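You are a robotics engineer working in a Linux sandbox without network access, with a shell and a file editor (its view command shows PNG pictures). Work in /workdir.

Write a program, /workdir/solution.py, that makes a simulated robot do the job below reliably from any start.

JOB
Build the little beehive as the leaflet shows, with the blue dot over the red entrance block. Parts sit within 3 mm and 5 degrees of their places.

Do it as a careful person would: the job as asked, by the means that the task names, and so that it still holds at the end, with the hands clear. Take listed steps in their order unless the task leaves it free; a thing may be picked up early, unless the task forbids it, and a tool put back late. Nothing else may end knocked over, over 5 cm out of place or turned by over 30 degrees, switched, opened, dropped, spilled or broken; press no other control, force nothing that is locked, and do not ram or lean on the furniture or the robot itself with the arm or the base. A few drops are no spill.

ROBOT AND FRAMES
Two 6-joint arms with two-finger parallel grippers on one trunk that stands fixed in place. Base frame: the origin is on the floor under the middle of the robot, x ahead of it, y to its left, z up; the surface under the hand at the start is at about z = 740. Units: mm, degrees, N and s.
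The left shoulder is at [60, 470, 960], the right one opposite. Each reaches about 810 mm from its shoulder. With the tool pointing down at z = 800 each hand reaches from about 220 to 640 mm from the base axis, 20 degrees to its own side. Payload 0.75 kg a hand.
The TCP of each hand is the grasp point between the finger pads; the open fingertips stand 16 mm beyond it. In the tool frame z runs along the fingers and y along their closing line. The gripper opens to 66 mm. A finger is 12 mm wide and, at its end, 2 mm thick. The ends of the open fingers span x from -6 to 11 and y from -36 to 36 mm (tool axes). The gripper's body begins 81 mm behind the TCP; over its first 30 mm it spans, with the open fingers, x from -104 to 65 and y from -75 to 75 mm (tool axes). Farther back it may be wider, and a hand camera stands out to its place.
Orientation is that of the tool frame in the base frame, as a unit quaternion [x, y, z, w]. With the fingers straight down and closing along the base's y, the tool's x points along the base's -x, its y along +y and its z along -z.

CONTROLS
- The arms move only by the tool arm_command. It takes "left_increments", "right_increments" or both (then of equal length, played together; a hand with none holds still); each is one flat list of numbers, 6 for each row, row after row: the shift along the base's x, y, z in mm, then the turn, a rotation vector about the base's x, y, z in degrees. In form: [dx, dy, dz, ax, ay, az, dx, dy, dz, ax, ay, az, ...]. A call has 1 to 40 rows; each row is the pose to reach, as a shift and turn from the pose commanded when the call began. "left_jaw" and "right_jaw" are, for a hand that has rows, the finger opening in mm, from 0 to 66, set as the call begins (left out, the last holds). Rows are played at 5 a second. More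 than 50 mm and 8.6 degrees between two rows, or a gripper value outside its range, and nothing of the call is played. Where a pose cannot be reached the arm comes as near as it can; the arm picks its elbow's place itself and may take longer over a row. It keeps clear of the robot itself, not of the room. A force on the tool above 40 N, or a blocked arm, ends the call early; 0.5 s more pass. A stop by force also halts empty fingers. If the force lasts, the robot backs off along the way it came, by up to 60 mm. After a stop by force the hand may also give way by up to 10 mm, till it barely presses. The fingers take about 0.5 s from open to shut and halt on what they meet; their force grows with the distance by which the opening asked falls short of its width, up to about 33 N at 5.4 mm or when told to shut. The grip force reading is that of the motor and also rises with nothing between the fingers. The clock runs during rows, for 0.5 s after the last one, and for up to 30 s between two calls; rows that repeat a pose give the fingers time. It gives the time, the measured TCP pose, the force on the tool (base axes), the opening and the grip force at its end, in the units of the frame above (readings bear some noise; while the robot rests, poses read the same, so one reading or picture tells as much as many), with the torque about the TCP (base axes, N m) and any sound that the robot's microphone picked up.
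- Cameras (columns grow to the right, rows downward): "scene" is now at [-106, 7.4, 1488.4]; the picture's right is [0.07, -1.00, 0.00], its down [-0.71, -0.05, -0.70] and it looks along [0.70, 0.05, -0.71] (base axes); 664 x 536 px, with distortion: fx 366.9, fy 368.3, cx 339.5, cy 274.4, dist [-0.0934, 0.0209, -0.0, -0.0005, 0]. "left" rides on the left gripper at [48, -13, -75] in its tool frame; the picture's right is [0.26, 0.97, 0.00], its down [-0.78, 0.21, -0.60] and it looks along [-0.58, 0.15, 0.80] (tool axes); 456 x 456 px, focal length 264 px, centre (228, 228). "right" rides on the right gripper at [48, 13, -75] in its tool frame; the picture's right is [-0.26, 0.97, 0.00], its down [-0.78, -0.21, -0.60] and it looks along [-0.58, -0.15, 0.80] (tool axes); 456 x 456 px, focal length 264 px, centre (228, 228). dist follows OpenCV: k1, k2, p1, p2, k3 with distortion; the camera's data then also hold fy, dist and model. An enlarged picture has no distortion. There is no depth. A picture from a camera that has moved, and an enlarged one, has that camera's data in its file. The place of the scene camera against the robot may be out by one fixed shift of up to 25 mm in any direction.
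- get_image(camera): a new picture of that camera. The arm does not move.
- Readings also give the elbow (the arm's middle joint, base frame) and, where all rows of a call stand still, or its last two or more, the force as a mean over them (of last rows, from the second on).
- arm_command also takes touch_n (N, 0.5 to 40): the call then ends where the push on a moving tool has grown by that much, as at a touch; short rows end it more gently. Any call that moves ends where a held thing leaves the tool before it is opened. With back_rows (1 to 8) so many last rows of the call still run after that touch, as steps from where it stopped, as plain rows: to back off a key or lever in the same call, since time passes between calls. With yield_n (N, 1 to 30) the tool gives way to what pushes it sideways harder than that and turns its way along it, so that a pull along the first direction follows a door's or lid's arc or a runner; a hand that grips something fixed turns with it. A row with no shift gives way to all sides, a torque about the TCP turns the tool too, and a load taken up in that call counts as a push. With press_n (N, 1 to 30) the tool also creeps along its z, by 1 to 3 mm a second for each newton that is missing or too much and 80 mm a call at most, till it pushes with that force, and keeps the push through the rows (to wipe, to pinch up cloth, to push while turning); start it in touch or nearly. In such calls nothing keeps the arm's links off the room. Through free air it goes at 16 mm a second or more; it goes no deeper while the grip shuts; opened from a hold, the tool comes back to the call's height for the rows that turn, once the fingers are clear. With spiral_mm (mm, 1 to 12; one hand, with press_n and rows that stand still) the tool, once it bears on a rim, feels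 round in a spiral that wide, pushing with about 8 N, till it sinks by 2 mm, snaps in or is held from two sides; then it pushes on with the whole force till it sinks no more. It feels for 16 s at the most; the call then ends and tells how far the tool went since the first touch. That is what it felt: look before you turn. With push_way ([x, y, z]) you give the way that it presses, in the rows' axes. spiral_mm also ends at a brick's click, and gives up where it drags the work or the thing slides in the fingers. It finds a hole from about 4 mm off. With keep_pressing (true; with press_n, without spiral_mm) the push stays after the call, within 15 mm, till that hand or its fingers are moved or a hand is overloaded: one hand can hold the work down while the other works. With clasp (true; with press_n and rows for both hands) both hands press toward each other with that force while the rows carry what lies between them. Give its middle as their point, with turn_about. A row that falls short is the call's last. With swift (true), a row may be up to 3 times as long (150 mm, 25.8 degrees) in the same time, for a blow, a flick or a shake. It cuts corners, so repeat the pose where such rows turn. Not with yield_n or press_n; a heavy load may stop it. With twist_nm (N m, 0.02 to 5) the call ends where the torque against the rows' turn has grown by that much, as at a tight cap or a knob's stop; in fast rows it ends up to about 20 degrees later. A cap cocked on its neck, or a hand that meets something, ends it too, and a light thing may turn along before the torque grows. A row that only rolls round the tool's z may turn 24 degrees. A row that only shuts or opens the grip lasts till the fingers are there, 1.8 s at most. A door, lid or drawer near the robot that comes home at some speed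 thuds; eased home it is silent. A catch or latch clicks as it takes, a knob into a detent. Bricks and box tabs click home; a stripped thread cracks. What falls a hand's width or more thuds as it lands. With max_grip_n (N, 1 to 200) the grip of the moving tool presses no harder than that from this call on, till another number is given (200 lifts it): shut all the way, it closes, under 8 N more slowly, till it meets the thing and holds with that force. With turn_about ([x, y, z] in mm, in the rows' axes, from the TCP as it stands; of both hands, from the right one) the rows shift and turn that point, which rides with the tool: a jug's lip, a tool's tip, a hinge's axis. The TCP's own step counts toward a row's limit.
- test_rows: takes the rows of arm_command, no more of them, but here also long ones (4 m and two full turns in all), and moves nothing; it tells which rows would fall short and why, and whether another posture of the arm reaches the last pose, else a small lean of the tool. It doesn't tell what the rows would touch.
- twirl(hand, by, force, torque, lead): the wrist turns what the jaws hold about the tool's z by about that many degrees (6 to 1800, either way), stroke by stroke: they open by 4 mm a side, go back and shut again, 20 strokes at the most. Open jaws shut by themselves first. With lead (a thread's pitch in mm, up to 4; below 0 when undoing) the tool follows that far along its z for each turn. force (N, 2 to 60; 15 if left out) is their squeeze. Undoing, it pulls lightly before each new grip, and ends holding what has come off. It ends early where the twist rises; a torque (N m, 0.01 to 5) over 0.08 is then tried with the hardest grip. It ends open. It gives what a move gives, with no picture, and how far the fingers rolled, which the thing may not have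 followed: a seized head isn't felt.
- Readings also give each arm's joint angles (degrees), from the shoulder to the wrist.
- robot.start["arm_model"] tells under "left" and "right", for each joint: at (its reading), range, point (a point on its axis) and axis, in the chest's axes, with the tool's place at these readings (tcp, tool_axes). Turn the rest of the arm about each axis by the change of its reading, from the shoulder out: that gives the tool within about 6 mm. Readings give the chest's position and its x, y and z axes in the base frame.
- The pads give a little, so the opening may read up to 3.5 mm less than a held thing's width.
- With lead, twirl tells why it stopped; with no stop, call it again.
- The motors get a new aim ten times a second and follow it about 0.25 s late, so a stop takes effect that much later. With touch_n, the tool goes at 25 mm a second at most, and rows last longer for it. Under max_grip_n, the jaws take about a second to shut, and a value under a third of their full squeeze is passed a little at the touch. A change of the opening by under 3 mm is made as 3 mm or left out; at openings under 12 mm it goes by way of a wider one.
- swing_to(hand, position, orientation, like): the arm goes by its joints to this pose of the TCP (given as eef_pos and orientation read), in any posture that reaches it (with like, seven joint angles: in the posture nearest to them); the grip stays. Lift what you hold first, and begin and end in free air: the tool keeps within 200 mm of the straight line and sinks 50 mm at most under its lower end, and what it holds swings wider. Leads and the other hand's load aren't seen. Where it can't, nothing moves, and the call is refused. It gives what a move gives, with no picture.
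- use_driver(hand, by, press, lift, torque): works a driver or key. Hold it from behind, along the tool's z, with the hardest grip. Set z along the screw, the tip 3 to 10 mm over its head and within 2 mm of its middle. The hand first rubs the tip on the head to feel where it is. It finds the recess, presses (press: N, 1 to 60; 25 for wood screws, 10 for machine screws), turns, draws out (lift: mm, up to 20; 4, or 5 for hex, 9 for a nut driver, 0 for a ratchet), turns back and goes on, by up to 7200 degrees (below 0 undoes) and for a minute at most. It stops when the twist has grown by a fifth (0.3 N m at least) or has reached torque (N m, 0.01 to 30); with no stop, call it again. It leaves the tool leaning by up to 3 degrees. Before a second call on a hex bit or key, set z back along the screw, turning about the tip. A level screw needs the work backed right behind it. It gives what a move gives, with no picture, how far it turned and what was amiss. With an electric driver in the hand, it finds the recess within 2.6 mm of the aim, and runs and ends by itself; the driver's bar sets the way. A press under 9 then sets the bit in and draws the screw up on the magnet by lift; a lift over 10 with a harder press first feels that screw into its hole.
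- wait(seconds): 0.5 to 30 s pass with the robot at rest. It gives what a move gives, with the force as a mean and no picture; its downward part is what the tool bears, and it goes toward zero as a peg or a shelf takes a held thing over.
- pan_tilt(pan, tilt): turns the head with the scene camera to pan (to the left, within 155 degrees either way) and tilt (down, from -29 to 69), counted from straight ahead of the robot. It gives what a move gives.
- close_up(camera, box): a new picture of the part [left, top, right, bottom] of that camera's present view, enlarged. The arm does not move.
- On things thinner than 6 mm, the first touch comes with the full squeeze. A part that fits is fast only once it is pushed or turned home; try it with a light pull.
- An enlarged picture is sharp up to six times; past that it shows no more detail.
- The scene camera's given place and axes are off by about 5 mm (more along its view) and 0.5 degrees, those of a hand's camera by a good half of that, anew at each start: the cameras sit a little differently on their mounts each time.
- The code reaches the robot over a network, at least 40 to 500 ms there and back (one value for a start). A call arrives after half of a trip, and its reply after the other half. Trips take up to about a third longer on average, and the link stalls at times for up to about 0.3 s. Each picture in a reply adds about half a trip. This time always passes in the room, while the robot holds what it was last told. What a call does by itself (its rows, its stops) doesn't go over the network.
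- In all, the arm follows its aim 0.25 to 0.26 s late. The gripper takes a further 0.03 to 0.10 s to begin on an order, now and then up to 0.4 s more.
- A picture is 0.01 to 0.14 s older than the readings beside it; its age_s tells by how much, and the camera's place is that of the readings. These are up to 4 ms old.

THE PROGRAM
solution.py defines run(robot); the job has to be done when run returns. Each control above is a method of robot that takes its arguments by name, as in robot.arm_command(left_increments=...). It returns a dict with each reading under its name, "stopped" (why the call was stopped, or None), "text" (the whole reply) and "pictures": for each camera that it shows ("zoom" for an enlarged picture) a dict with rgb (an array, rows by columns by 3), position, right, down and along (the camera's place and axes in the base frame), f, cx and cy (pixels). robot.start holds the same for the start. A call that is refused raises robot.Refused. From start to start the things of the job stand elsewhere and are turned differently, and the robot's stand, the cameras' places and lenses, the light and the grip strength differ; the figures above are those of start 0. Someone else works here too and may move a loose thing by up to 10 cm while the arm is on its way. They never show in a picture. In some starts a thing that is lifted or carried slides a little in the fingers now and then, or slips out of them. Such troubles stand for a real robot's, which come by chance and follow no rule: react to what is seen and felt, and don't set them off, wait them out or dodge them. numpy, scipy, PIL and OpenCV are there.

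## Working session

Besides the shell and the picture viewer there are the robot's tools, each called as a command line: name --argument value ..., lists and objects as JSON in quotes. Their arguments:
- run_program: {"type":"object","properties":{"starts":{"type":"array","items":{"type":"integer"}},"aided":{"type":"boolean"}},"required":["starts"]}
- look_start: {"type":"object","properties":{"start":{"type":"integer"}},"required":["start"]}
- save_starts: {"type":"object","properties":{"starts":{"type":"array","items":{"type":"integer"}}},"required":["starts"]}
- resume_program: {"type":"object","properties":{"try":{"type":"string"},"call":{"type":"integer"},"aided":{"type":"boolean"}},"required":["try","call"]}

Start 0 reads:
time: 0.0
left_eef_pos: [349.6, 43.7, 993.4]
left_orientation: [0.003, 1.0, 0.011, -0.008]
left_contact_force: [1.4, -0.3, 0.0]
left_wrist_torque: [0.03, 0.0, 0.01]
left_opening: 66.1
left_finger_force: 0.1
left_joint angles: [55.8, 35.2, 0.0, 50.6, 0.1, 95.8, 55.5]
left_elbow: [184.1, 286.9, 1171.0]
right_eef_pos: [410.4, -349.6, 1006.5]
right_orientation: [-0.002, 1.0, -0.004, -0.009]
right_contact_force: [0.6, 0.3, -0.4]
right_wrist_torque: [-0.02, 0.02, 0.01]
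right_opening: 66.1
right_finger_force: 0.1
right_joint angles: [19.0, 3.7, 0.0, 95.7, -0.1, 81.8, 18.8]
right_elbow: [134.9, -443.8, 1254.9]
chest position: [-0.0, 0.1, 960.1]
chest axes: [[1.0, 0.0, 0.0], [0.0, 1.0, 0.0], [0.0, 0.0, 1.0]]
head pan, tilt: [4.2, 45.3]
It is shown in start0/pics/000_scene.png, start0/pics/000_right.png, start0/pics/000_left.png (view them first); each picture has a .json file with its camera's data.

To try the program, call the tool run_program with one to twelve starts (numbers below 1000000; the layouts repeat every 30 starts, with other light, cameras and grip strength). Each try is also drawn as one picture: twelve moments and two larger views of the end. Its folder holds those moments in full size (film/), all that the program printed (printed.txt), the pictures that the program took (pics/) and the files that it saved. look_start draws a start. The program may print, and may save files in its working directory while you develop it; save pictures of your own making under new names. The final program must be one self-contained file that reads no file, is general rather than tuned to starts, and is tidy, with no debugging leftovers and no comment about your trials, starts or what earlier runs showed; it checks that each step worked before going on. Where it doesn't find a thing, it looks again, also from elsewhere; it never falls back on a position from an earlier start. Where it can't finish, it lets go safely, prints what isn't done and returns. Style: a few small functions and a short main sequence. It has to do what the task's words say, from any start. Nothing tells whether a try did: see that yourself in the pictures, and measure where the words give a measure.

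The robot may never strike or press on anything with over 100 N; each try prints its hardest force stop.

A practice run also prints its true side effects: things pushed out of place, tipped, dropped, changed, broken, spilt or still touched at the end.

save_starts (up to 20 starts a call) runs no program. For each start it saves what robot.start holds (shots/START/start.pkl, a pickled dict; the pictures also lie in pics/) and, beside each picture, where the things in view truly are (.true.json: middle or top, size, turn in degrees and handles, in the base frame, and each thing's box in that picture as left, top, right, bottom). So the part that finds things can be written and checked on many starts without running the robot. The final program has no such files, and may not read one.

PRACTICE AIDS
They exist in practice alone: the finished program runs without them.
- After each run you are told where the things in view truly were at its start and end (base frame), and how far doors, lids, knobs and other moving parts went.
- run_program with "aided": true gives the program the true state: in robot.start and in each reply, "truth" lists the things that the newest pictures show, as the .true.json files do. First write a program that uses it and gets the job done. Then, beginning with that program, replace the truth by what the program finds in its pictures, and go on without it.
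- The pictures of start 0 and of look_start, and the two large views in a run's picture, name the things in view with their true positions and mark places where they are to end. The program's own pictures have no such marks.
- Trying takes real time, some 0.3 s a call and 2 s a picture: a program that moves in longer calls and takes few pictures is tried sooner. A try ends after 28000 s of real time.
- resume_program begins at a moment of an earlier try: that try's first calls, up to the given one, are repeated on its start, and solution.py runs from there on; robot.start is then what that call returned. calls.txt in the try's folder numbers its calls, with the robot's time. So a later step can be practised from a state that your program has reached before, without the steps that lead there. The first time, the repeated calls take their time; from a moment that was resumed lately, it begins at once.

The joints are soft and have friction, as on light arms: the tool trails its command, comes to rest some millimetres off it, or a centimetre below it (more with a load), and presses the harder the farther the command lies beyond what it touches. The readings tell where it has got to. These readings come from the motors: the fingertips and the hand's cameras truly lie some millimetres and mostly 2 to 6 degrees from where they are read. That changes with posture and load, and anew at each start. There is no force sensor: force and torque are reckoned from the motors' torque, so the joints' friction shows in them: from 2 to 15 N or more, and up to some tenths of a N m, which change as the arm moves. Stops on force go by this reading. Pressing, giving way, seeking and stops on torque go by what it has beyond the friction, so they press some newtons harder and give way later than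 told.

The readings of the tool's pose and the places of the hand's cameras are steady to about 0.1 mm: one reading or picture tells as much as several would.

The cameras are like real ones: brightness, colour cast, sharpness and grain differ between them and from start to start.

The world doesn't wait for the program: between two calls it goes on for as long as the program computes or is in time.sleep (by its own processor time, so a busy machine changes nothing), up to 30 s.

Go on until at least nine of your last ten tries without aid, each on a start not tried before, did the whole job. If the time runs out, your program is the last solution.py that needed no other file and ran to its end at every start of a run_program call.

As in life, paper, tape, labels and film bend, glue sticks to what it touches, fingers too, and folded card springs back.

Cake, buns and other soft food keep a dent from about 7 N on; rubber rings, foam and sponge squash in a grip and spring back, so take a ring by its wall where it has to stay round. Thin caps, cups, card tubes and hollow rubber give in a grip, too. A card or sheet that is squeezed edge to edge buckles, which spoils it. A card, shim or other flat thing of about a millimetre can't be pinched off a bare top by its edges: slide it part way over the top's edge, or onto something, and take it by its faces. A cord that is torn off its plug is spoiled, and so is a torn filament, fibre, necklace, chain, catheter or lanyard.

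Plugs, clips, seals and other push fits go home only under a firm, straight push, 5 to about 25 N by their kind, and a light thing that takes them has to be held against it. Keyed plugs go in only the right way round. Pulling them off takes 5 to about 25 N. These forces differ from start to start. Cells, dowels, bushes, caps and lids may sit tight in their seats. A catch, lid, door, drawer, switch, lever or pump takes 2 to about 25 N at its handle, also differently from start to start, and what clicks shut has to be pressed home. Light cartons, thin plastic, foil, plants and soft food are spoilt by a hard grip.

```bash
cd /workdir; ls -laR . | head -50; cat start0/pics/*.json; nproc; free -g; python3 -V
```

```text
.:
total 16
drwxr-xr-x  4 agent agent 4096 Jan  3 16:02 .
drwxr-xr-x 22 root  root  4096 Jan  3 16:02 ..
drwxr-xr-x  2 agent agent 4096 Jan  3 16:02 pics
drwxr-xr-x  3 agent agent 4096 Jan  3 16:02 start0

./pics:
total 8
drwxr-xr-x 2 agent agent 4096 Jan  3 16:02 .
drwxr-xr-x 4 agent agent 4096 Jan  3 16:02 ..

./start0:
total 12
drwxr-xr-x 3 agent agent 4096 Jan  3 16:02 .
drwxr-xr-x 4 agent agent 4096 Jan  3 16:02 ..
drwxr-xr-x 2 agent agent 4096 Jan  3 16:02 pics

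./start0/pics:
total 1084
drwxr-xr-x 2 agent agent   4096 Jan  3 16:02 .
drwxr-xr-x 3 agent agent   4096 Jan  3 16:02 ..
-rw-r--r-- 1 agent agent    195 Jan  1  1970 000_left.json
-rw-r--r-- 1 agent agent 302097 Jan  1  1970 000_left.png
-rw-r--r-- 1 agent agent    197 Jan  1  1970 000_right.json
-rw-r--r-- 1 agent agent 299833 Jan  1  1970 000_right.png
-rw-r--r-- 1 agent agent    271 Jan  1  1970 000_scene.json
-rw-r--r-- 1 agent agent 483175 Jan  1  1970 000_scene.png
{"position": [302.0, 30.0, 1068.6], "right": [-0.2507, 0.9677, 0.0244], "down": [0.7859, 0.1888, 0.5889], "along": [0.5652, 0.1668, -0.8079], "f": 264.3, "cx": 228.0, "cy": 228.0, "age_s": 0.019}{"position": [364.0, -335.7, 1081.8], "right": [0.2527, 0.9675, -0.014], "down": [0.788, -0.1974, 0.5833], "along": [0.5616, -0.1584, -0.8121], "f": 264.3, "cx": 228.0, "cy": 228.0, "age_s": 0.013}{"position": [-106.0, 7.4, 1488.4], "right": [0.0727, -0.9974, 0.0], "down": [-0.7084, -0.0516, -0.7039], "along": [0.702, 0.0512, -0.7103], "f": 366.9, "cx": 339.5, "cy": 274.4, "fy": 368.3, "dist": [-0.0934, 0.0209, -0.0, -0.0005, 0], "model": "radial", "age_s": 0.019}2
               total        used        free      shared  buff/cache   available
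Mem:               3           0           3           0           0           3
Swap:              0           0           0
Python 3.13.15
```

View /workdir/start0/pics/000_scene.png

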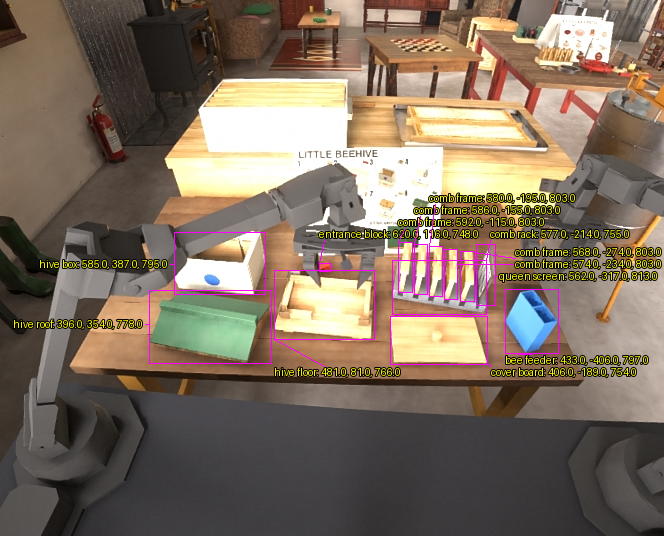

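View /workdir/start0/pics/000_right.png

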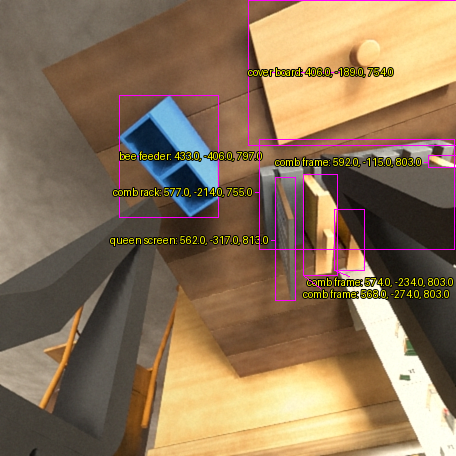

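View /workdir/start0/pics/000_left.png

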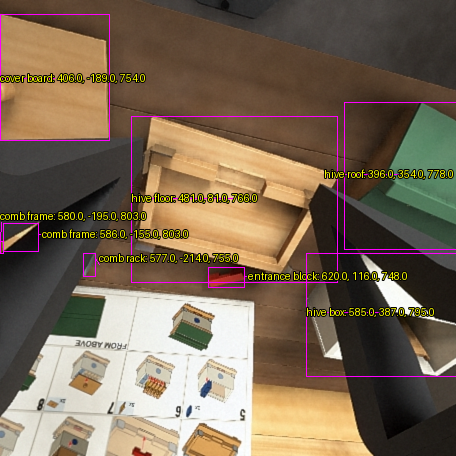

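save_starts --starts '[0,1,2,3,4,5,6,7,8,9,10,11,12,13,14,15,16,17,18,19]'

```text
shots/0: start.pkl, pics/000_scene.true.json, pics/000_right.true.json, pics/000_left.true.json
shots/1: start.pkl, pics/000_scene.true.json, pics/000_right.true.json, pics/000_left.true.json
shots/2: start.pkl, pics/000_scene.true.json, pics/000_right.true.json, pics/000_left.true.json
shots/3: start.pkl, pics/000_scene.true.json, pics/000_right.true.json, pics/000_left.true.json
shots/4: start.pkl, pics/000_scene.true.json, pics/000_right.true.json, pics/000_left.true.json
shots/5: start.pkl, pics/000_scene.true.json, pics/000_right.true.json, pics/000_left.true.json
shots/6: start.pkl, pics/000_scene.true.json, pics/000_right.true.json, pics/000_left.true.json
shots/7: start.pkl, pics/000_scene.true.json, pics/000_right.true.json, pics/000_left.true.json
shots/8: start.pkl, pics/000_scene.true.json, pics/000_right.true.json, pics/000_left.true.json
shots/9: start.pkl, pics/000_scene.true.json, pics/000_right.true.json, pics/000_left.true.json
shots/10: start.pkl, pics/000_scene.true.json, pics/000_right.true.json, pics/000_left.true.json
shots/11: start.pkl, pics/000_scene.true.json, pics/000_right.true.json, pics/000_left.true.json
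shots/12: start.pkl, pics/000_scene.true.json, pics/000_right.true.json, pics/000_left.true.json
shots/13: start.pkl, pics/000_scene.true.json, pics/000_right.true.json, pics/000_left.true.json
shots/14: start.pkl, pics/000_scene.true.json, pics/000_right.true.json, pics/000_left.true.json
shots/15: start.pkl, pics/000_scene.true.json, pics/000_right.true.json, pics/000_left.true.json
shots/16: start.pkl, pics/000_scene.true.json, pics/000_right.true.json, pics/000_left.true.json
shots/17: start.pkl, pics/000_scene.true.json, pics/000_right.true.json, pics/000_left.true.json
shots/18: start.pkl, pics/000_scene.true.json, pics/000_right.true.json, pics/000_left.true.json
shots/19: start.pkl, pics/000_scene.true.json, pics/000_right.true.json, pics/000_left.true.json
```

look_start --start 1

```text
time: 0.0
left_eef_pos: [288.9, -1.0, 1040.5]
left_orientation: [0.003, 1.0, 0.01, -0.005]
left_contact_force: [0.5, -1.0, 0.1]
left_wrist_torque: [0.04, 0.04, 0.02]
left_opening: 66.0
left_finger_force: 0.1
left_joint angles: [64.1, 41.9, 0.0, 29.2, 0.0, 110.2, 63.8]
left_elbow: [167.0, 249.8, 1143.0]
right_eef_pos: [378.4, -428.9, 1045.7]
right_orientation: [-0.001, 1.0, -0.002, -0.011]
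right_contact_force: [0.5, 0.3, 0.9]
right_wrist_torque: [-0.03, 0.0, 0.01]
right_opening: 66.0
right_finger_force: 0.0
right_joint angles: [7.4, -6.3, 0.0, 100.0, 0.0, 87.6, 7.3]
right_elbow: [86.0, -467.0, 1264.8]
chest position: [-0.2, 0.1, 960.2]
chest axes: [[1.0, 0.0, 0.0], [0.0, 1.0, 0.0], [0.0, 0.0, 1.0]]
head pan, tilt: [-2.8, 52.6]
pictures: runs/002_start1/pics/000_scene.png, runs/002_start1/pics/000_right.png, runs/002_start1/pics/000_left.png
```

```bash
cd /workdir; ls shots/0 shots/0/pics runs/*; cat shots/0/pics/000_scene.true.json; echo; python3 -c "
import pickle
s=pickle.load(open('shots/0/start.pkl','rb'))
for k,v in s.items():
    if k=='pictures':
        for c,p in v.items(): print(c,{a:(b.shape if a=='rgb' else b) for a,b in p.items()})
    else: print(k,repr(v))
"; pip list 2>/dev/null
```

```text
runs/002_start1:
pics

shots/0:
pics
start.pkl

shots/0/pics:
000_left.json
000_left.png
000_left.true.json
000_right.json
000_right.png
000_right.true.json
000_scene.json
000_scene.png
000_scene.true.json
{"time_s": 0.0, "things": [{"name": "hive floor", "centre": [481.0, 81.0, 766.0], "size": [232.0, 169.0, 52.0], "yaw": -92.0, "tilt": 0, "foot_top_z": [740.0, 792.0], "box": [274, 270, 374, 339]}, {"name": "entrance block", "centre": [620.0, 116.0, 748.0], "size": [60.0, 15.0, 16.0], "yaw": 123.0, "tilt": 0, "foot_top_z": [740.0, 755.0], "box": [319, 263, 330, 271]}, {"name": "hive box", "centre": [585.0, 387.0, 795.0], "size": [214.0, 130.0, 110.0], "yaw": -92.0, "tilt": 0, "foot_top_z": [740.0, 850.0], "box": [174, 232, 265, 294]}, {"name": "queen screen", "centre": [562.0, -317.0, 813.0], "size": [5.0, 114.0, 123.0], "yaw": -98.0, "tilt": 4, "foot_top_z": [752.0, 875.0], "box": [476, 244, 495, 305]}, {"name": "bee feeder", "centre": [433.0, -406.0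, 797.0], "size": [36.0, 96.0, 114.0], "yaw": -73.0, "tilt": 0, "foot_top_z": [740.0, 854.0], "box": [505, 289, 558, 353]}, {"name": "comb frame", "centre": [592.0, -115.0, 803.0], "size": [20.0, 113.0, 102.0], "yaw": -98.0, "tilt": 0, "foot_top_z": [752.0, 854.0], "box": [398, 242, 412, 292]}, {"name": "comb frame", "centre": [586.0, -155.0, 803.0], "size": [20.0, 113.0, 102.0], "yaw": -98.0, "tilt": 0, "foot_top_z": [752.0, 854.0], "box": [414, 244, 427, 294]}, {"name": "comb frame", "centre": [580.0, -195.0, 803.0], "size": [20.0, 113.0, 102.0], "yaw": -98.0, "tilt": 0, "foot_top_z": [752.0, 854.0], "box": [429, 246, 442, 296]}, {"name": "comb frame", "centre": [574.0, -234.0, 803.0], "size": [20.0, 113.0, 102.0], "yaw": -98.0, "tilt": 0, "foot_top_z": [752.0, 854.0], "box": [444, 249, 457, 299]}, {"name": "comb frame", "centre": [568.0, -274.0, 803.0], "size": [20.0, 113.0, 102.0], "yaw": -98.0, "tilt": 0, "foot_top_z": [752.0, 854.0], "box": [460, 251, 474, 301]}, {"name": "cover board", "centre": [406.0, -189.0, 754.0], "size": [214.0, 130.0, 28.0], "yaw": -87.0, "tilt": 0, "foot_top_z": [740.0, 768.0], "box": [390, 316, 487, 364]}, {"name": "hive roof", "centre": [396.0, 354.0, 778.0], "size": [245.0, 165.0, 76.0], "yaw": -97.0, "tilt": 0, "foot_top_z": [740.0, 816.0], "box": [149, 290, 271, 363]}, {"name": "comb rack", "centre": [577.0, -214.0, 755.0], "size": [240.0, 120.0, 30.0], "yaw": -98.0, "tilt": 0, "foot_top_z": [740.0, 770.0], "box": [392, 260, 486, 314]}]}
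stopped None
text 'time: 0.0\nleft_eef_pos: [349.6, 43.7, 993.4]\nleft_orientation: [0.003, 1.0, 0.011, -0.008]\nleft_contact_force: [1.4, -0.3, 0.0]\nleft_wrist_torque: [0.03, 0.0, 0.01]\nleft_opening: 66.1\nleft_finger_force: 0.1\nleft_joint angles: [55.8, 35.2, 0.0, 50.6, 0.1, 95.8, 55.5]\nleft_elbow: [184.1, 286.9, 1171.0]\nright_eef_pos: [410.4, -349.6, 1006.5]\nright_orientation: [-0.002, 1.0, -0.004, -0.009]\nright_contact_force: [0.6, 0.3, -0.4]\nright_wrist_torque: [-0.02, 0.02, 0.01]\nright_opening: 66.1\nright_finger_force: 0.1\nright_joint angles: [19.0, 3.7, 0.0, 95.7, -0.1, 81.8, 18.8]\nright_elbow: [134.9, -443.8, 1254.9]\nchest position: [-0.0, 0.1, 960.1]\nchest axes: [[1.0, 0.0, 0.0], [0.0, 1.0, 0.0], [0.0, 0.0, 1.0]]\nhead pan, tilt: [4.2, 45.3]'
time 0.0
left_eef_pos [349.6, 43.7, 993.4]
left_orientation [0.003, 1.0, 0.011, -0.008]
left_contact_force [1.4, -0.3, 0.0]
left_wrist_torque [0.03, 0.0, 0.01]
left_opening 66.1
left_finger_force 0.1
left_joint angles [55.8, 35.2, 0.0, 50.6, 0.1, 95.8, 55.5]
left_elbow [184.1, 286.9, 1171.0]
right_eef_pos [410.4, -349.6, 1006.5]
right_orientation [-0.002, 1.0, -0.004, -0.009]
right_contact_force [0.6, 0.3, -0.4]
right_wrist_torque [-0.02, 0.02, 0.01]
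right_opening 66.1
right_finger_force 0.1
right_joint angles [19.0, 3.7, 0.0, 95.7, -0.1, 81.8, 18.8]
right_elbow [134.9, -443.8, 1254.9]
chest position [-0.0, 0.1, 960.1]
chest axes [[1.0, 0.0, 0.0], [0.0, 1.0, 0.0], [0.0, 0.0, 1.0]]
head pan, tilt [4.2, 45.3]
scene {'position': array([-106. ,    7.4, 1488.4]), 'right': array([ 0.0727, -0.9974,  0.    ]), 'down': array([-0.7084, -0.0516, -0.7039]), 'along': array([ 0.702 ,  0.0512, -0.7103]), 'f': 366.9, 'cx': 339.5, 'cy': 274.4, 'fy': 368.3, 'dist': array([-0.0934,  0.0209, -0.    , -0.0005,  0.    ]), 'model': 'radial', 'age_s': 0.019, 'rgb': (536, 664, 3)}
right {'position': array([ 364. , -335.7, 1081.8]), 'right': array([ 0.2527,  0.9675, -0.014 ]), 'down': array([ 0.788 , -0.1974,  0.5833]), 'along': array([ 0.5616, -0.1584, -0.8121]), 'f': 264.3, 'cx': 228.0, 'cy': 228.0, 'age_s': 0.013, 'rgb': (456, 456, 3)}
left {'position': array([ 302. ,   30. , 1068.6]), 'right': array([-0.2507,  0.9677,  0.0244]), 'down': array([0.7859, 0.1888, 0.5889]), 'along': array([ 0.5652,  0.1668, -0.8079]), 'f': 264.3, 'cx': 228.0, 'cy': 228.0, 'age_s': 0.019, 'rgb': (456, 456, 3)}
arm_model {'left': {'at': [55.8, 35.16, 0.0, 50.62, 0.09, 95.76, 55.47], 'range': [[-175.0, 175.0], [-104.0, 70.0], [0.0, 0.0], [2.0, 178.0], [-175.0, 175.0], [-105.0, 126.0], [-175.0, 175.0]], 'point': [[60.0, 470.0, -48.0], [60.0, 470.0, 0.0], [60.0, 470.0, 0.0], [184.5, 286.9, 211.0], [296.6, 121.9, 225.7], [352.7, 39.4, 233.1], [350.9, 41.6, 128.4]], 'axis': [[0.0, 0.0, -1.0], [0.8271, 0.5621, 0.0], [0.0, 0.0, 0.0], [0.8271, 0.5621, 0.0], [-0.5606, 0.8248, -0.0737], [0.8271, 0.562, -0.0015], [0.0163, -0.0212, 0.9996]], 'slides': [False, False, False, False, False, False, False], 'tcp': [349.5, 43.7, 33.4], 'tool_axes': [[-0.9999, 0.0049, 0.0156], [0.0052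, 0.9998, 0.0212], [-0.0155, 0.0212, -0.9997]]}, 'right': {'at': [19.01, 3.74, 0.0, 95.7, -0.11, 81.85, 18.79], 'range': [[-175.0, 175.0], [-104.0, 70.0], [0.0, 0.0], [2.0, 178.0], [-175.0, 175.0], [-105.0, 126.0], [-175.0, 175.0]], 'point': [[60.0, -470.0, -48.1], [60.0, -470.0, 0.0], [60.0, -470.0, 0.0], [134.7, -444.3, 295.5], [321.2, -380.0, 262.7], [414.5, -347.9, 246.3], [412.3, -348.8, 141.6]], 'axis': [[0.0, 0.0, 1.0], [-0.3258, 0.9454, 0.0], [0.0, 0.0, 0.0], [-0.3258, 0.9454, 0.0], [0.9327, 0.3214, -0.1639], [-0.3261, 0.9453, -0.0019], [-0.0205, -0.0091, -0.9997]], 'slides': [False, False, False, False, False, False, False], 'tcp': [410.4, -349.7, 46.6], 'tool_axes': [[-0.9998, -0.0032, 0.0198], [-0.0034, 1.0, -0.009], [-0.0197, -0.0091, -0.9998]]}}
```

View /workdir/runs/002_start1/pics/000_scene.png

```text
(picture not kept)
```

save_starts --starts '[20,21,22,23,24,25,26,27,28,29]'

```text
shots/20: start.pkl, pics/000_scene.true.json, pics/000_right.true.json, pics/000_left.true.json
shots/21: start.pkl, pics/000_scene.true.json, pics/000_right.true.json, pics/000_left.true.json
shots/22: start.pkl, pics/000_scene.true.json, pics/000_right.true.json, pics/000_left.true.json
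shots/23: start.pkl, pics/000_scene.true.json, pics/000_right.true.json, pics/000_left.true.json
shots/24: start.pkl, pics/000_scene.true.json, pics/000_right.true.json, pics/000_left.true.json
shots/25: start.pkl, pics/000_scene.true.json, pics/000_right.true.json, pics/000_left.true.json
shots/26: start.pkl, pics/000_scene.true.json, pics/000_right.true.json, pics/000_left.true.json
shots/27: start.pkl, pics/000_scene.true.json, pics/000_right.true.json, pics/000_left.true.json
shots/28: start.pkl, pics/000_scene.true.json, pics/000_right.true.json, pics/000_left.true.json
shots/29: start.pkl, pics/000_scene.true.json, pics/000_right.true.json, pics/000_left.true.json
```

```bash
cd /workdir; cat > lay.py <<'E'
import json,glob,pickle
for s in range(30):
    th={}
    for c in ['scene','left','right']:
        for t in json.load(open(f'shots/{s}/pics/000_{c}.true.json'))['things']:
            th[(t['name'],tuple(t['centre']))]=t
    st=pickle.load(open(f'shots/{s}/start.pkl','rb'))
    print('==',s,st['left_eef_pos'],st['right_eef_pos'],st['head pan, tilt'], st['pictures']['scene']['position'], st['chest position'])
    print('   '+' | '.join(f"{t['name'].split()[-1][:5]} {t['centre'][0]:.0f},{t['centre'][1]:.0f},{t['centre'][2]:.0f} {t['yaw']:.0f}" for k,t in sorted(th.items()) if 'frame' not in k[0]), sum('frame' in k[0] for k in th))
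    S=set((t['name'],tuple(t['size'])) for t in th.values())
    if s==0: A=S
    if S-A: print(S-A); A|=S
E
python3 lay.py
python3 -c "
from PIL import Image
for b in range(0,30,6):
    im=Image.new('RGB',(664*3,400*2))
    for i in range(6):
        im.paste(Image.open(f'shots/{b+i}/pics/000_scene.png').crop((0,70,664,470)),(664*(i%3),400*(i//3)))
    im.save(f'pics/ov{b}.png')
"
cat > solution.py <<'E'
import numpy as np
def run(robot):
    print(robot.swing_to(hand='left',position=[300,480,1100],orientation=[0,1,0,0])['text'])
    print(robot.swing_to(hand='right',position=[300,-480,1100],orientation=[0,1,0,0])['text'])
    r=robot.get_image(camera='scene')
    print(r['text'])
    for box in ([290,140,450,260],[295,150,375,210],[370,150,450,210],[295,200,375,260],[370,200,450,260],[260,250,390,350],[380,225,510,325],[160,215,290,315],[140,275,280,380],[380,280,570,380]):
        r=robot.close_up(camera='scene',box=box)
        print(r['text'], {k:(v.shape if k=='rgb' else v) for k,v in r['pictures']['zoom'].items()})
E
```

```text
== 0 [349.6, 43.7, 993.4] [410.4, -349.6, 1006.5] [4.2, 45.3] [-106.     7.4 1488.4] [-0.0, 0.1, 960.1]
   feede 433,-406,797 -73 | rack 577,-214,755 -98 | board 406,-189,754 -87 | block 620,116,748 123 | box 585,387,795 -92 | floor 481,81,766 -92 | roof 396,354,778 -97 | scree 562,-317,813 -98 5
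== 1 [288.9, -1.0, 1040.5] [378.4, -428.9, 1045.7] [-2.8, 52.6] [-115.2   -4.5 1476. ] [-0.2, 0.1, 960.2]
   feede 441,-469,797 61 | leafl 676,-89,873 -95 | rack 465,-279,755 -91 | board 295,-244,754 -88 | block 253,40,748 88 | box 616,345,795 168 | floor 426,24,766 -177 | roof 363,340,778 -88 | scree 462,-383,813 -91 5
{('beehive leaflet', (420.0, 193.0, 265.0))}
== 2 [331.3, 123.7, 1021.4] [383.6, -161.9, 961.9] [4.7, 53.1] [-116.1    7.5 1475.2] [0.0, 0.1, 959.9]
   feede 486,-375,797 -113 | leafl 739,26,873 -97 | rack 545,-73,755 -98 | board 356,-70,754 -95 | block 327,277,748 -84 | box 594,389,795 -93 | floor 473,167,766 -6 | roof 407,462,778 -89 | scree 531,-176,813 -98 5
== 3 [332.9, 117.2, 1027.8] [332.8, -117.3, 1032.2] [15.7, 61.2] [-130.8   21.5 1463.3] [-0.1, 0.0, 960.1]
   feede 563,-291,797 -68 | rack 558,-99,755 -86 | board 379,-88,754 -84 | block 365,168,748 120 | box 629,487,795 -99 | floor 531,180,766 -102 | roof 433,498,778 -99 | scree 565,-203,813 -86 5
== 4 [305.8, 179.6, 1088.3] [334.7, -111.8, 1022.1] [21.2, 47.8] [-115.5   35.4 1483.9] [-0.2, 0.0, 959.9]
   feede 337,-220,797 77 | rack 502,-63,755 -81 | board 307,-31,754 -89 | block 259,215,748 -76 | box 498,492,795 -86 | floor 438,223,766 -23 | roof 294,514,778 -87 | scree 517,-166,813 -81 5
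== 5 [347.9, 60.3, 1002.9] [393.3, -468.8, 998.1] [9.1, 45.3] [-107.1   15.9 1488.3] [0.0, -0.1, 960.0]
   feede 418,-360,797 -12 | leafl 727,129,873 -81 | rack 524,-171,755 -84 | board 367,-156,754 -80 | block 272,53,748 73 | box 478,408,795 -85 | floor 409,118,766 84 | roof 276,383,778 -82 | scree 536,-274,813 -84 5
== 6 [337.6, 104.7, 1020.6] [369.2, -193.6, 990.3] [7.9, 52.0] [-115.3   12.8 1477. ] [0.0, -0.1, 960.0]
   feede 531,-382,797 106 | rack 548,-134,755 -84 | board 355,-154,754 -98 | block 639,177,748 -56 | box 599,447,795 -81 | floor 391,134,766 -154 | roof 387,463,778 -74 | scree 559,-237,813 -84 5
== 7 [350.7, 24.6, 960.3] [425.6, -414.0, 1087.0] [4.8, 58.2] [-123.5    7.  1467.4] [0.0, -0.1, 960.0]
   feede 322,-422,797 95 | leafl 737,-35,873 -98 | rack 478,-223,755 -97 | board 320,-195,754 -90 | block 277,102,748 -24 | box 570,286,795 -96 | floor 440,42,766 -99 | roof 376,366,778 76 | scree 465,-326,813 -97 5
== 8 [347.0, 60.3, 959.6] [400.8, -289.8, 1069.0] [8.6, 50.5] [-113.3   14.  1479.5] [-0.3, -0.1, 960.1]
   feede 560,-393,797 85 | leafl 736,112,873 -83 | rack 545,-176,755 -68 | board 366,-195,754 -77 | block 286,30,748 -73 | box 499,400,795 -83 | floor 447,111,766 -83 | roof 323,365,778 -79 | scree 583,-273,813 -68 5
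== 9 [325.5, 138.0, 1036.5] [345.8, -234.9, 1070.2] [11.3, 60.7] [-128.8   15.6 1463.9] [0.2, 0.0, 959.9]
   feede 279,-370,797 91 | rack 427,-130,755 -85 | board 257,-120,754 -92 | block 253,49,748 67 | box 578,440,795 167 | floor 452,141,766 -179 | roof 327,411,778 -101 | scree 437,-233,813 -85 5
== 10 [349.3, 40.9, 960.6] [350.2, -312.6, 1024.0] [10.9, 54.6] [-119.5   16.8 1472.9] [-0.1, 0.0, 960.0]
   feede 618,-442,797 -4 | leafl 767,42,873 -91 | rack 561,-227,755 -93 | board 354,-256,754 -93 | block 265,12,748 58 | box 588,410,795 162 | floor 412,44,766 78 | roof 353,331,778 -92 | scree 555,-331,813 -93 5
== 11 [335.8, 108.3, 998.7] [260.1, -127.7, 1082.3] [7.4, 45.6] [-107.1   13.1 1487.7] [-0.0, -0.0, 960.1]
   feede 619,-249,797 -62 | rack 494,-75,755 -93 | board 334,-97,754 -91 | block 306,245,748 43 | box 526,436,795 -89 | floor 483,154,766 2 | roof 340,436,778 -86 | scree 489,-178,813 -93 5
== 12 [337.4, 106.6, 1003.2] [412.1, -247.4, 988.5] [5.0, 53.6] [-116.9    7.9 1474.4] [-0.2, -0.0, 960.1]
   feede 436,-429,797 103 | leafl 741,45,873 -87 | rack 473,-165,755 -87 | board 312,-172,754 -90 | block 564,147,748 -72 | box 493,389,795 -80 | floor 386,86,766 -85 | roof 298,385,778 -94 | scree 479,-269,813 -87 5
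== 13 [307.4, 177.2, 1083.8] [332.9, -116.1, 1015.0] [15.1, 59.9] [-128.6   21.1 1465.1] [0.1, 0.1, 960.0]
   feede 535,-239,797 -124 | rack 457,-30,755 -99 | board 272,-19,754 -104 | block 299,305,748 93 | box 552,524,795 -96 | floor 462,234,766 -100 | roof 376,581,778 84 | scree 441,-133,813 -99 5
== 14 [344.9, 71.3, 986.6] [345.9, -234.7, 1091.3] [4.1, 46.5] [-107.6    7.2 1486.2] [-0.2, 0.1, 960.0]
   feede 318,-346,797 12 | leafl 717,36,873 -89 | rack 460,-197,755 -88 | board 300,-150,754 -98 | block 535,205,748 -27 | box 513,372,795 -96 | floor 371,113,766 -95 | roof 332,421,778 -92 | scree 465,-301,813 -88 5
== 15 [330.8, 125.2, 990.8] [328.9, -126.7, 1035.4] [14.6, 61.9] [-131.7   19.6 1462.2] [0.0, -0.1, 959.9]
   feede 265,-182,797 -178 | leafl 712,241,873 -90 | rack 529,-119,755 -84 | board 377,-93,754 -89 | box 477,443,795 -87 | floor 379,179,766 170 | roof 290,471,778 84 | scree 541,-223,813 -84 5
== 16 [352.1, -1.9, 960.2] [407.5, -320.0, 1041.5] [2.0, 51.2] [-113.3    3.2 1478.3] [0.0, 0.0, 959.8]
   feede 509,-470,797 -21 | leafl 747,86,873 -91 | rack 490,-230,755 -71 | board 298,-233,754 -87 | block 338,161,748 -31 | box 493,388,795 -82 | floor 413,16,766 -178 | roof 312,333,778 -87 | scree 525,-328,813 -71 5
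== 17 [288.4, 13.9, 1047.4] [430.8, -350.4, 1065.5] [2.5, 56.4] [-120.8    3.7 1470.1] [-0.0, -0.1, 960.0]
   feede 288,-442,797 172 | rack 526,-243,755 -73 | board 342,-194,754 -93 | block 273,171,748 -87 | box 572,401,795 -156 | floor 419,70,766 -107 | roof 318,369,778 -91 | scree 555,-343,813 -73 5
== 18 [341.6, 89.7, 1012.4] [401.4, -353.1, 1090.3] [-0.2, 61.8] [-1.2890e+02 -2.0000e-01  1.4623e+03] [-0.0, -0.2, 960.0]
   feede 348,-419,797 -125 | leafl 727,150,873 -93 | rack 461,-193,755 -99 | board 289,-177,754 -92 | block 543,-1,748 -111 | box 516,383,795 -98 | floor 379,95,766 -95 | roof 309,385,778 -91 | scree 446,-295,813 -99 5
== 19 [349.5, 43.8, 980.5] [382.0, -332.1, 1058.9] [2.1, 61.8] [-129.     2.9 1462.3] [0.0, -0.0, 960.0]
   feede 359,-424,797 104 | leafl 707,158,873 -88 | rack 452,-195,755 -78 | board 270,-153,754 -87 | block 225,133,748 -107 | box 478,371,795 -94 | floor 408,107,766 -93 | roof 289,379,778 -92 | scree 473,-297,813 -78 5
== 20 [328.6, 131.9, 1032.3] [385.0, -158.7, 961.1] [14.0, 51.2] [-115.9   22.7 1478.3] [-0.1, -0.0, 960.0]
   feede 427,-264,797 100 | rack 498,-65,755 -115 | board 302,-38,754 -97 | block 273,204,748 56 | box 549,537,795 -92 | floor 423,206,766 -91 | roof 351,506,778 -84 | scree 454,-159,813 -115 5
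== 21 [282.3, 61.7, 1045.9] [349.0, -228.4, 1009.7] [6.7, 48.0] [-109.7   11.5 1483.7] [0.1, -0.2, 960.0]
   feede 335,-318,797 -14 | rack 483,-142,755 -101 | board 304,-104,754 86 | block 497,276,748 -178 | box 560,413,795 -102 | floor 411,130,766 -96 | roof 367,422,778 -100 | scree 464,-244,813 -101 5
== 22 [350.1, 43.0, 1008.5] [351.3, -225.5, 1054.3] [1.7, 45.5] [-106.1    3.  1488.1] [-0.0, -0.0, 960.0]
   feede 389,-380,797 -176 | rack 571,-218,755 -93 | board 388,-188,754 -111 | block 343,109,748 44 | box 734,382,795 -169 | floor 491,65,766 -96 | roof 466,355,778 -86 | scree 565,-322,813 -93 5
== 23 [346.4, 63.2, 1018.9] [308.3, -172.8, 1089.3] [6.0, 47.6] [-109.2   10.2 1484.2] [0.1, -0.1, 960.1]
   feede 340,-323,797 -75 | leafl 757,85,873 -95 | rack 518,-167,755 -94 | board 333,-139,754 -91 | block 297,153,748 81 | box 500,373,795 -89 | floor 460,98,766 -4 | roof 313,408,778 -92 | scree 511,-271,813 -94 5
== 24 [341.8, 85.6, 984.5] [311.5, -167.9, 1071.6] [10.6, 52.8] [-117.    16.9 1475.6] [0.1, 0.1, 959.8]
   feede 503,-371,797 2 | rack 541,-181,755 -86 | board 344,-190,754 -94 | block 308,61,748 155 | box 582,392,795 -95 | floor 495,108,766 -176 | roof 371,376,778 -97 | scree 549,-285,813 -86 5
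== 25 [276.3, 85.6, 1050.0] [414.8, -295.2, 983.9] [-0.7, 59.1] [-1.247e+02 -1.100e+00  1.466e+03] [-0.0, 0.1, 960.0]
   feede 347,-363,797 -78 | rack 532,-191,755 -97 | board 379,-156,754 -96 | block 363,96,748 -96 | box 675,398,795 -98 | floor 506,74,766 -97 | roof 454,353,778 80 | scree 519,-294,813 -97 5
== 26 [351.8, -1.3, 958.9] [347.7, -323.7, 1051.6] [-3.3, 58.7] [-124.3   -4.8 1466.7] [0.2, -0.1, 960.1]
   feede 268,-506,797 -57 | leafl 678,-71,873 -89 | rack 457,-265,755 -93 | board 284,-268,754 -80 | block 256,-49,748 122 | box 505,286,795 -95 | floor 417,2,766 -90 | roof 307,336,778 -89 | scree 453,-369,813 -93 5
== 27 [388.0, 151.9, 962.2] [361.8, -209.0, 1016.1] [10.5, 49.6] [-112.7   17.5 1481. ] [-0.1, 0.1, 959.9]
   feede 426,-287,797 79 | leafl 715,93,873 -95 | rack 483,-87,755 -105 | board 288,-83,754 -98 | block 271,202,748 180 | box 627,482,795 169 | floor 472,146,766 177 | roof 352,486,778 -88 | scree 456,-187,813 -105 5
== 28 [348.6, 54.9, 992.6] [335.0, -250.3, 1051.9] [1.0, 45.4] [-106.     1.9 1488.2] [0.1, -0.0, 960.1]
   feede 526,-367,797 83 | leafl 749,35,873 -93 | rack 490,-187,755 -96 | board 293,-174,754 -97 | block 291,161,748 -87 | box 570,361,795 -88 | floor 454,82,766 -99 | roof 389,366,778 -94 | scree 478,-290,813 -96 5
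== 29 [269.5, 105.6, 1070.8] [321.1, -147.4, 1027.8] [13.0, 48.5] [-112.2   21.8 1482.9] [-0.1, -0.1, 959.9]
   feede 273,130,797 -8 | rack 508,-153,755 -87 | board 349,-117,754 -80 | block 524,250,748 -61 | box 492,430,795 -90 | floor 403,159,766 -87 | roof 292,461,778 -83 | scree 512,-256,813 -87 5
```

run_program --starts '[0]' --aided true

```text
start 0: the program ran to its end; ended at 9 s after 13 calls; force stops 0; side effects: none; picture: runs/004_start0/film.png
truly, at the start (base frame, mm): hive floor middle [481.0, 81.0, 766.0], turned -92.0 degrees; entrance block middle [620.0, 116.0, 748.0], turned 123.0 degrees; hive box middle [585.0, 387.0, 795.0], turned -92.0 degrees; queen screen middle [562.0, -317.0, 813.0], turned -98.0 degrees; bee feeder middle [433.0, -406.0, 797.0], turned -73.0 degrees; comb frame middle [592.0, -115.0, 803.0], turned -98.0 degrees; comb frame middle [586.0, -155.0, 803.0], turned -98.0 degrees; comb frame middle [580.0, -195.0, 803.0], turned -98.0 degrees; comb frame middle [574.0, -234.0, 803.0], turned -98.0 degrees; comb frame middle [568.0, -274.0, 803.0], turned -98.0 degrees; cover board middle [406.0, -189.0, 754.0], turned -87.0 degrees; hive roof middle [396.0, 354.0, 778.0], turned -97.0 degrees; comb rack middle [577.0, -214.0, 755.0], turned -98.0 degrees
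truly, at the end (base frame, mm): hive floor middle [481.0, 81.0, 766.0], turned -92.0 degrees; entrance block middle [620.0, 116.0, 748.0], turned 123.0 degrees; hive box middle [585.0, 387.0, 795.0], turned -92.0 degrees; queen screen middle [562.0, -317.0, 813.0], turned -98.0 degrees; bee feeder middle [433.0, -406.0, 797.0], turned -73.0 degrees; comb frame middle [592.0, -115.0, 803.0], turned -98.0 degrees; comb frame middle [586.0, -155.0, 803.0], turned -98.0 degrees; comb frame middle [580.0, -195.0, 803.0], turned -98.0 degrees; comb frame middle [574.0, -234.0, 803.0], turned -98.0 degrees; comb frame middle [568.0, -274.0, 803.0], turned -98.0 degrees; cover board middle [406.0, -189.0, 754.0], turned -87.0 degrees; hive roof middle [396.0, 354.0, 778.0], turned -97.0 degrees
 3008.9, 'cx': 369.2, 'cy': 1046.2, 'age_s': 0.043, 'rgb': (536, 664, 3)}
8.09 times; it has an f, cx and cy of its own {'position': array([-106. ,    7.4, 1488.4]), 'right': array([ 0.0727, -0.9974,  0.    ]), 'down': array([-0.7084, -0.0516, -0.7039]), 'along': array([ 0.702 ,  0.0512, -0.7103]), 'f': 2968.8, 'cx': -248.1, 'cy': 1039.9, 'age_s': 0.035, 'rgb': (536, 664, 3)}
8.26 times; it has an f, cx and cy of its own {'position': array([-106. ,    7.4, 1488.4]), 'right': array([ 0.0727, -0.9974,  0.    ]), 'down': array([-0.7084, -0.0516, -0.7039]), 'along': array([ 0.702 ,  0.0512, -0.7103]), 'f': 3029.3, 'cx': 369.5, 'cy': 635.0, 'age_s': 0.038, 'rgb': (536, 664, 3)}
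8.16 times; it has an f, cx and cy of its own {'position': array([-106. ,    7.4, 1488.4]), 'right': array([ 0.0727, -0.9974,  0.    ]), 'down': array([-0.7084, -0.0516, -0.7039]), 'along': array([ 0.702 ,  0.0512, -0.7103]), 'f': 2995.4, 'cx': -249.7, 'cy': 633.1, 'age_s': 0.04, 'rgb': (536, 664, 3)}
5.07 times; it has an f, cx and cy of its own {'position': array([-106. ,    7.4, 1488.4]), 'right': array([ 0.0727, -0.9974,  0.    ]), 'down': array([-0.7084, -0.0516, -0.7039]), 'along': array([ 0.702 ,  0.0512, -0.7103]), 'f': 1861.0, 'cx': 406.4, 'cy': 137.2, 'age_s': 0.016, 'rgb': (536, 664, 3)}
4.96 times; it has an f, cx and cy of its own {'position': array([-106. ,    7.4, 1488.4]), 'right': array([ 0.0727, -0.9974,  0.    ]), 'down': array([-0.7084, -0.0516, -0.7039]), 'along': array([ 0.702 ,  0.0512, -0.7103]), 'f': 1820.5, 'cx': -201.5, 'cy': 264.9, 'age_s': 0.042, 'rgb': (536, 664, 3)}
4.94 times; it has an f, cx and cy of its own {'position': array([-106. ,    7.4, 1488.4]), 'right': array([ 0.0727, -0.9974,  0.    ]), 'down': array([-0.7084, -0.0516, -0.7039]), 'along': array([ 0.702 ,  0.0512, -0.7103]), 'f': 1814.3, 'cx': 909.1, 'cy': 315.5, 'age_s': 0.038, 'rgb': (536, 664, 3)}
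4.52 times; it has an f, cx and cy of its own {'position': array([-106. ,    7.4, 1488.4]), 'right': array([ 0.0727, -0.9974,  0.    ]), 'down': array([-0.7084, -0.0516, -0.7039]), 'along': array([ 0.702 ,  0.0512, -0.7103]), 'f': 1659.2, 'cx': 933.3, 'cy': 20.4, 'age_s': 0.017, 'rgb': (536, 664, 3)}
3.31 times; it has an f, cx and cy of its own {'position': array([-106. ,    7.4, 1488.4]), 'right': array([ 0.0727, -0.9974,  0.    ]), 'down': array([-0.7084, -0.0516, -0.7039]), 'along': array([ 0.702 ,  0.0512, -0.7103]), 'f': 1214.4, 'cx': -134.4, 'cy': 76.8, 'age_s': 0.046, 'rgb': (536, 664, 3)}
```

```bash
cd /workdir; ls -R runs/004_start0; cat runs/004_start0/calls.txt; head -60 runs/004_start0/printed.txt | cut -c1-200
```

```text
runs/004_start0:
calls.txt
film
film.png
pics
printed.txt
solution.py

runs/004_start0/film:
00_0s.png
01_0s.png
02_0s.png
03_4s.png
04_4s.png
05_4s.png
06_4s.png
07_4s.png
08_4s.png
09_9s.png
10_9s.png
11_9s.png

runs/004_start0/pics:
000_left.json
000_left.png
000_right.json
000_right.png
000_scene.json
000_scene.png
003_scene.json
003_scene.png
004_zoom.json
004_zoom.png
005_zoom.json
005_zoom.png
006_zoom.json
006_zoom.png
007_zoom.json
007_zoom.png
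008_zoom.json
008_zoom.png
009_zoom.json
009_zoom.png
010_zoom.json
010_zoom.png
011_zoom.json
011_zoom.png
012_zoom.json
012_zoom.png
013_zoom.json
013_zoom.png
1 2.1 s swing_to
2 3.6 s swing_to
3 4.0 s get_image
4 4.4 s close_up
5 4.9 s close_up
6 5.4 s close_up
7 5.9 s close_up
8 6.4 s close_up
9 6.9 s close_up
10 7.4 s close_up
11 8.0 s close_up
12 8.5 s close_up
13 8.9 s close_up
time: 2.1
left_eef_pos: [302.2, 478.9, 1096.3]
left_orientation: [0.001, 1.0, 0.001, -0.007]
left_contact_force: [5.4, -0.2, 4.1]
left_wrist_torque: [-0.02, -0.07, 0.09]
left_opening: 66.1
left_finger_force: 0.1
left_joint angles: [-2.0, -21.1, 0.0, 104.5, -0.1, 97.5, -2.1]
left_elbow: [7.0, 467.8, 1261.0]
right_eef_pos: [410.3, -349.2, 1006.5]
right_orientation: [-0.002, 1.0, -0.003, -0.01]
right_contact_force: [-1.8, 0.1, -0.3]
right_wrist_torque: [-0.01, -0.11, -0.05]
right_opening: 66.1
right_finger_force: 0.1
right_joint angles: [19.0, 3.7, 0.0, 95.7, 0.0, 81.9, 18.8]
right_elbow: [134.9, -443.8, 1254.9]
chest position: [-0.0, 0.1, 960.1]
chest axes: [[1.0, 0.0001, 0.0], [-0.0001, 1.0, 0.0], [0.0, 0.0, 1.0]]
head pan, tilt: [4.2, 45.3]
time: 3.6
left_eef_pos: [301.9, 478.8, 1096.1]
left_orientation: [0.001, 1.0, 0.001, -0.008]
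left_contact_force: [5.5, -0.6, 3.2]
left_wrist_torque: [-0.02, -0.03, 0.14]
left_opening: 66.1
left_finger_force: 0.0
left_joint angles: [-2.0, -21.2, 0.0, 104.6, -0.1, 97.5, -2.2]
left_elbow: [7.0, 467.8, 1261.0]
right_eef_pos: [302.7, -479.0, 1096.3]
right_orientation: [0.0, 1.0, 0.001, -0.008]
right_contact_force: [5.4, 1.3, 3.2]
right_wrist_torque: [0.09, -0.08, -0.11]
right_opening: 66.1
right_finger_force: 0.0
right_joint angles: [-2.2, -21.0, 0.0, 104.4, 0.1, 97.5, -2.3]
right_elbow: [8.0, -468.1, 1261.0]
chest position: [-0.0, 0.1, 960.1]
chest axes: [[1.0, -0.0001, 0.0], [0.0001, 1.0, 0.0], [0.0, 0.0, 1.0]]
head pan, tilt: [4.2, 45.3]
taken
4.07 times; it has an f, cx and cy of its own {'position': array([-106. ,    7.4, 1488.4]), 'right': array([ 0.0727, -0.9974,  0.    ]), 'down': array([-0.7084, -0.0516, -0.7039]), 'along': array([ 0.
8.20 times; it has an f, cx and cy of its own {'position': array([-106. ,    7.4, 1488.4]), 'right': array([ 0.0727, -0.9974,  0.    ]), 'down': array([-0.7084, -0.0516, -0.7039]), 'along': array([ 0.
8.09 times; it has an f, cx and cy of its own {'position': array([-106. ,    7.4, 1488.4]), 'right': array([ 0.0727, -0.9974,  0.    ]), 'down': array([-0.7084, -0.0516, -0.7039]), 'along': array([ 0.
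8.26 times; it has an f, cx and cy of its own {'position': array([-106. ,    7.4, 1488.4]), 'right': array([ 0.0727, -0.9974,  0.    ]), 'down': array([-0.7084, -0.0516, -0.7039]), 'along': array([ 0.
8.16 times; it has an f, cx and cy of its own {'position': array([-106. ,    7.4, 1488.4]), 'right': array([ 0.0727, -0.9974,  0.    ]), 'down': array([-0.7084, -0.0516, -0.7039]), 'along': array([ 0.
5.07 times; it has an f, cx and cy of its own {'position': array([-106. ,    7.4, 1488.4]), 'right': array([ 0.0727, -0.9974,  0.    ]), 'down': array([-0.7084, -0.0516, -0.7039]), 'along': array([ 0.
4.96 times; it has an f, cx and cy of its own {'position': array([-106. ,    7.4, 1488.4]), 'right': array([ 0.0727, -0.9974,  0.    ]), 'down': array([-0.7084, -0.0516, -0.7039]), 'along': array([ 0.
4.94 times; it has an f, cx and cy of its own {'position': array([-106. ,    7.4, 1488.4]), 'right': array([ 0.0727, -0.9974,  0.    ]), 'down': array([-0.7084, -0.0516, -0.7039]), 'along': array([ 0.
4.52 times; it has an f, cx and cy of its own {'position': array([-106. ,    7.4, 1488.4]), 'right': array([ 0.0727, -0.9974,  0.    ]), 'down': array([-0.7084, -0.0516, -0.7039]), 'along': array([ 0.
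3.31 times; it has an f, cx and cy of its own {'position': array([-106. ,    7.4, 1488.4]), 'right': array([ 0.0727, -0.9974,  0.    ]), 'down': array([-0.7084, -0.0516, -0.7039]), 'along': array([ 0.
```

View /workdir/runs/004_start0/film.png

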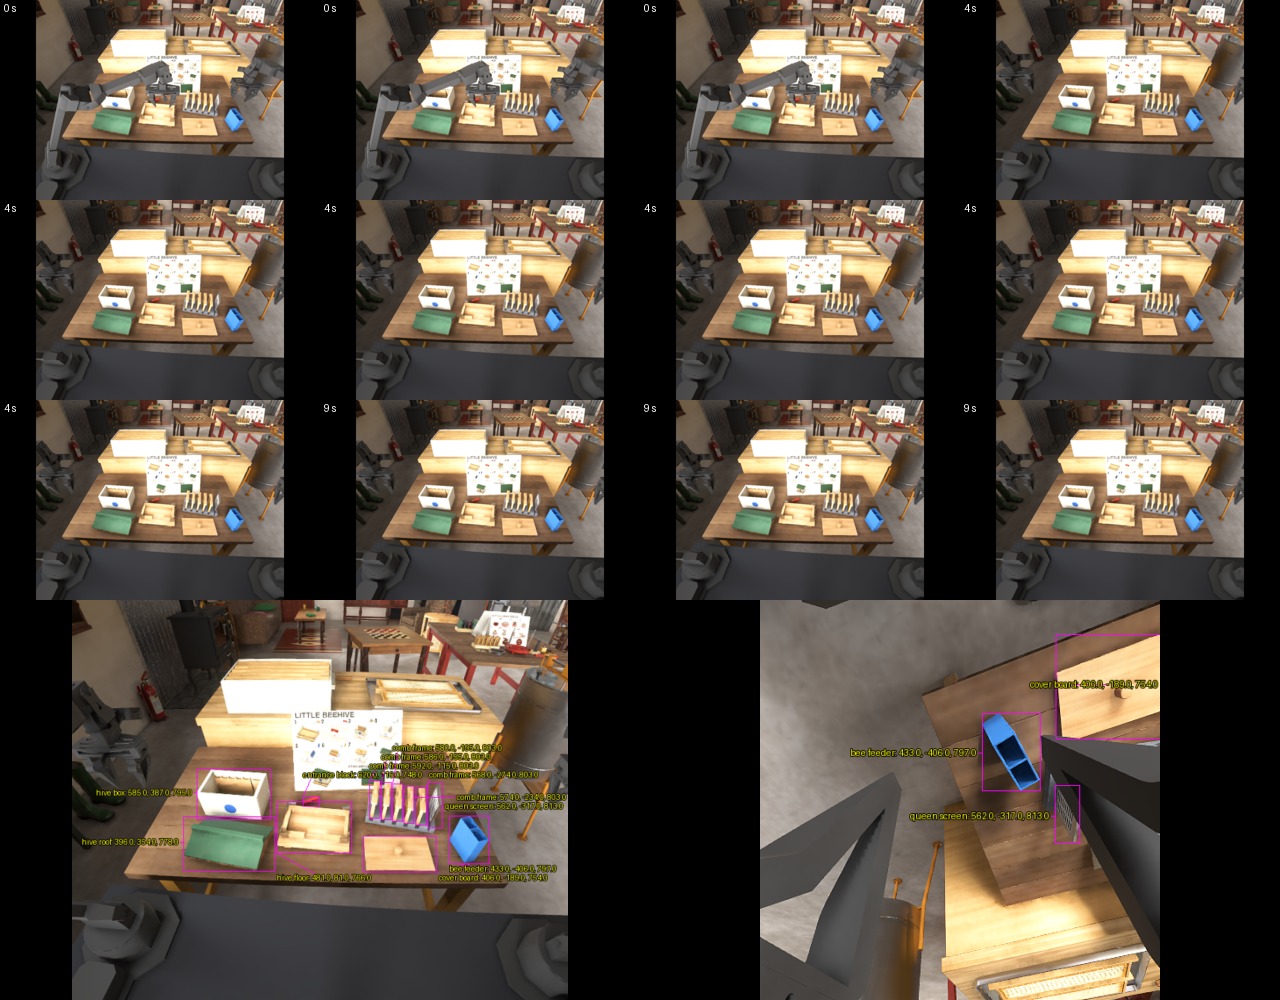

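```bash
cd /workdir; cat > mont.py <<'E'
import sys
from PIL import Image
out=sys.argv[1]; n=int(sys.argv[2]); fs=sys.argv[3:]
ims=[Image.open(f).convert('RGB') for f in fs]
w=max(i.width for i in ims);h=max(i.height for i in ims)
im=Image.new('RGB',(w*n,h*((len(ims)+n-1)//n)))
for k,i in enumerate(ims): im.paste(i,(w*(k%n),h*(k//n)))
im.save(out)
E
p=runs/004_start0/pics; python3 mont.py pics/a.png 2 $p/00[5-8]_zoom.png;  python3 mont.py pics/b.png 2 $p/009_zoom.png $p/01[0-2]_zoom.png
```

```text
(no output)
```

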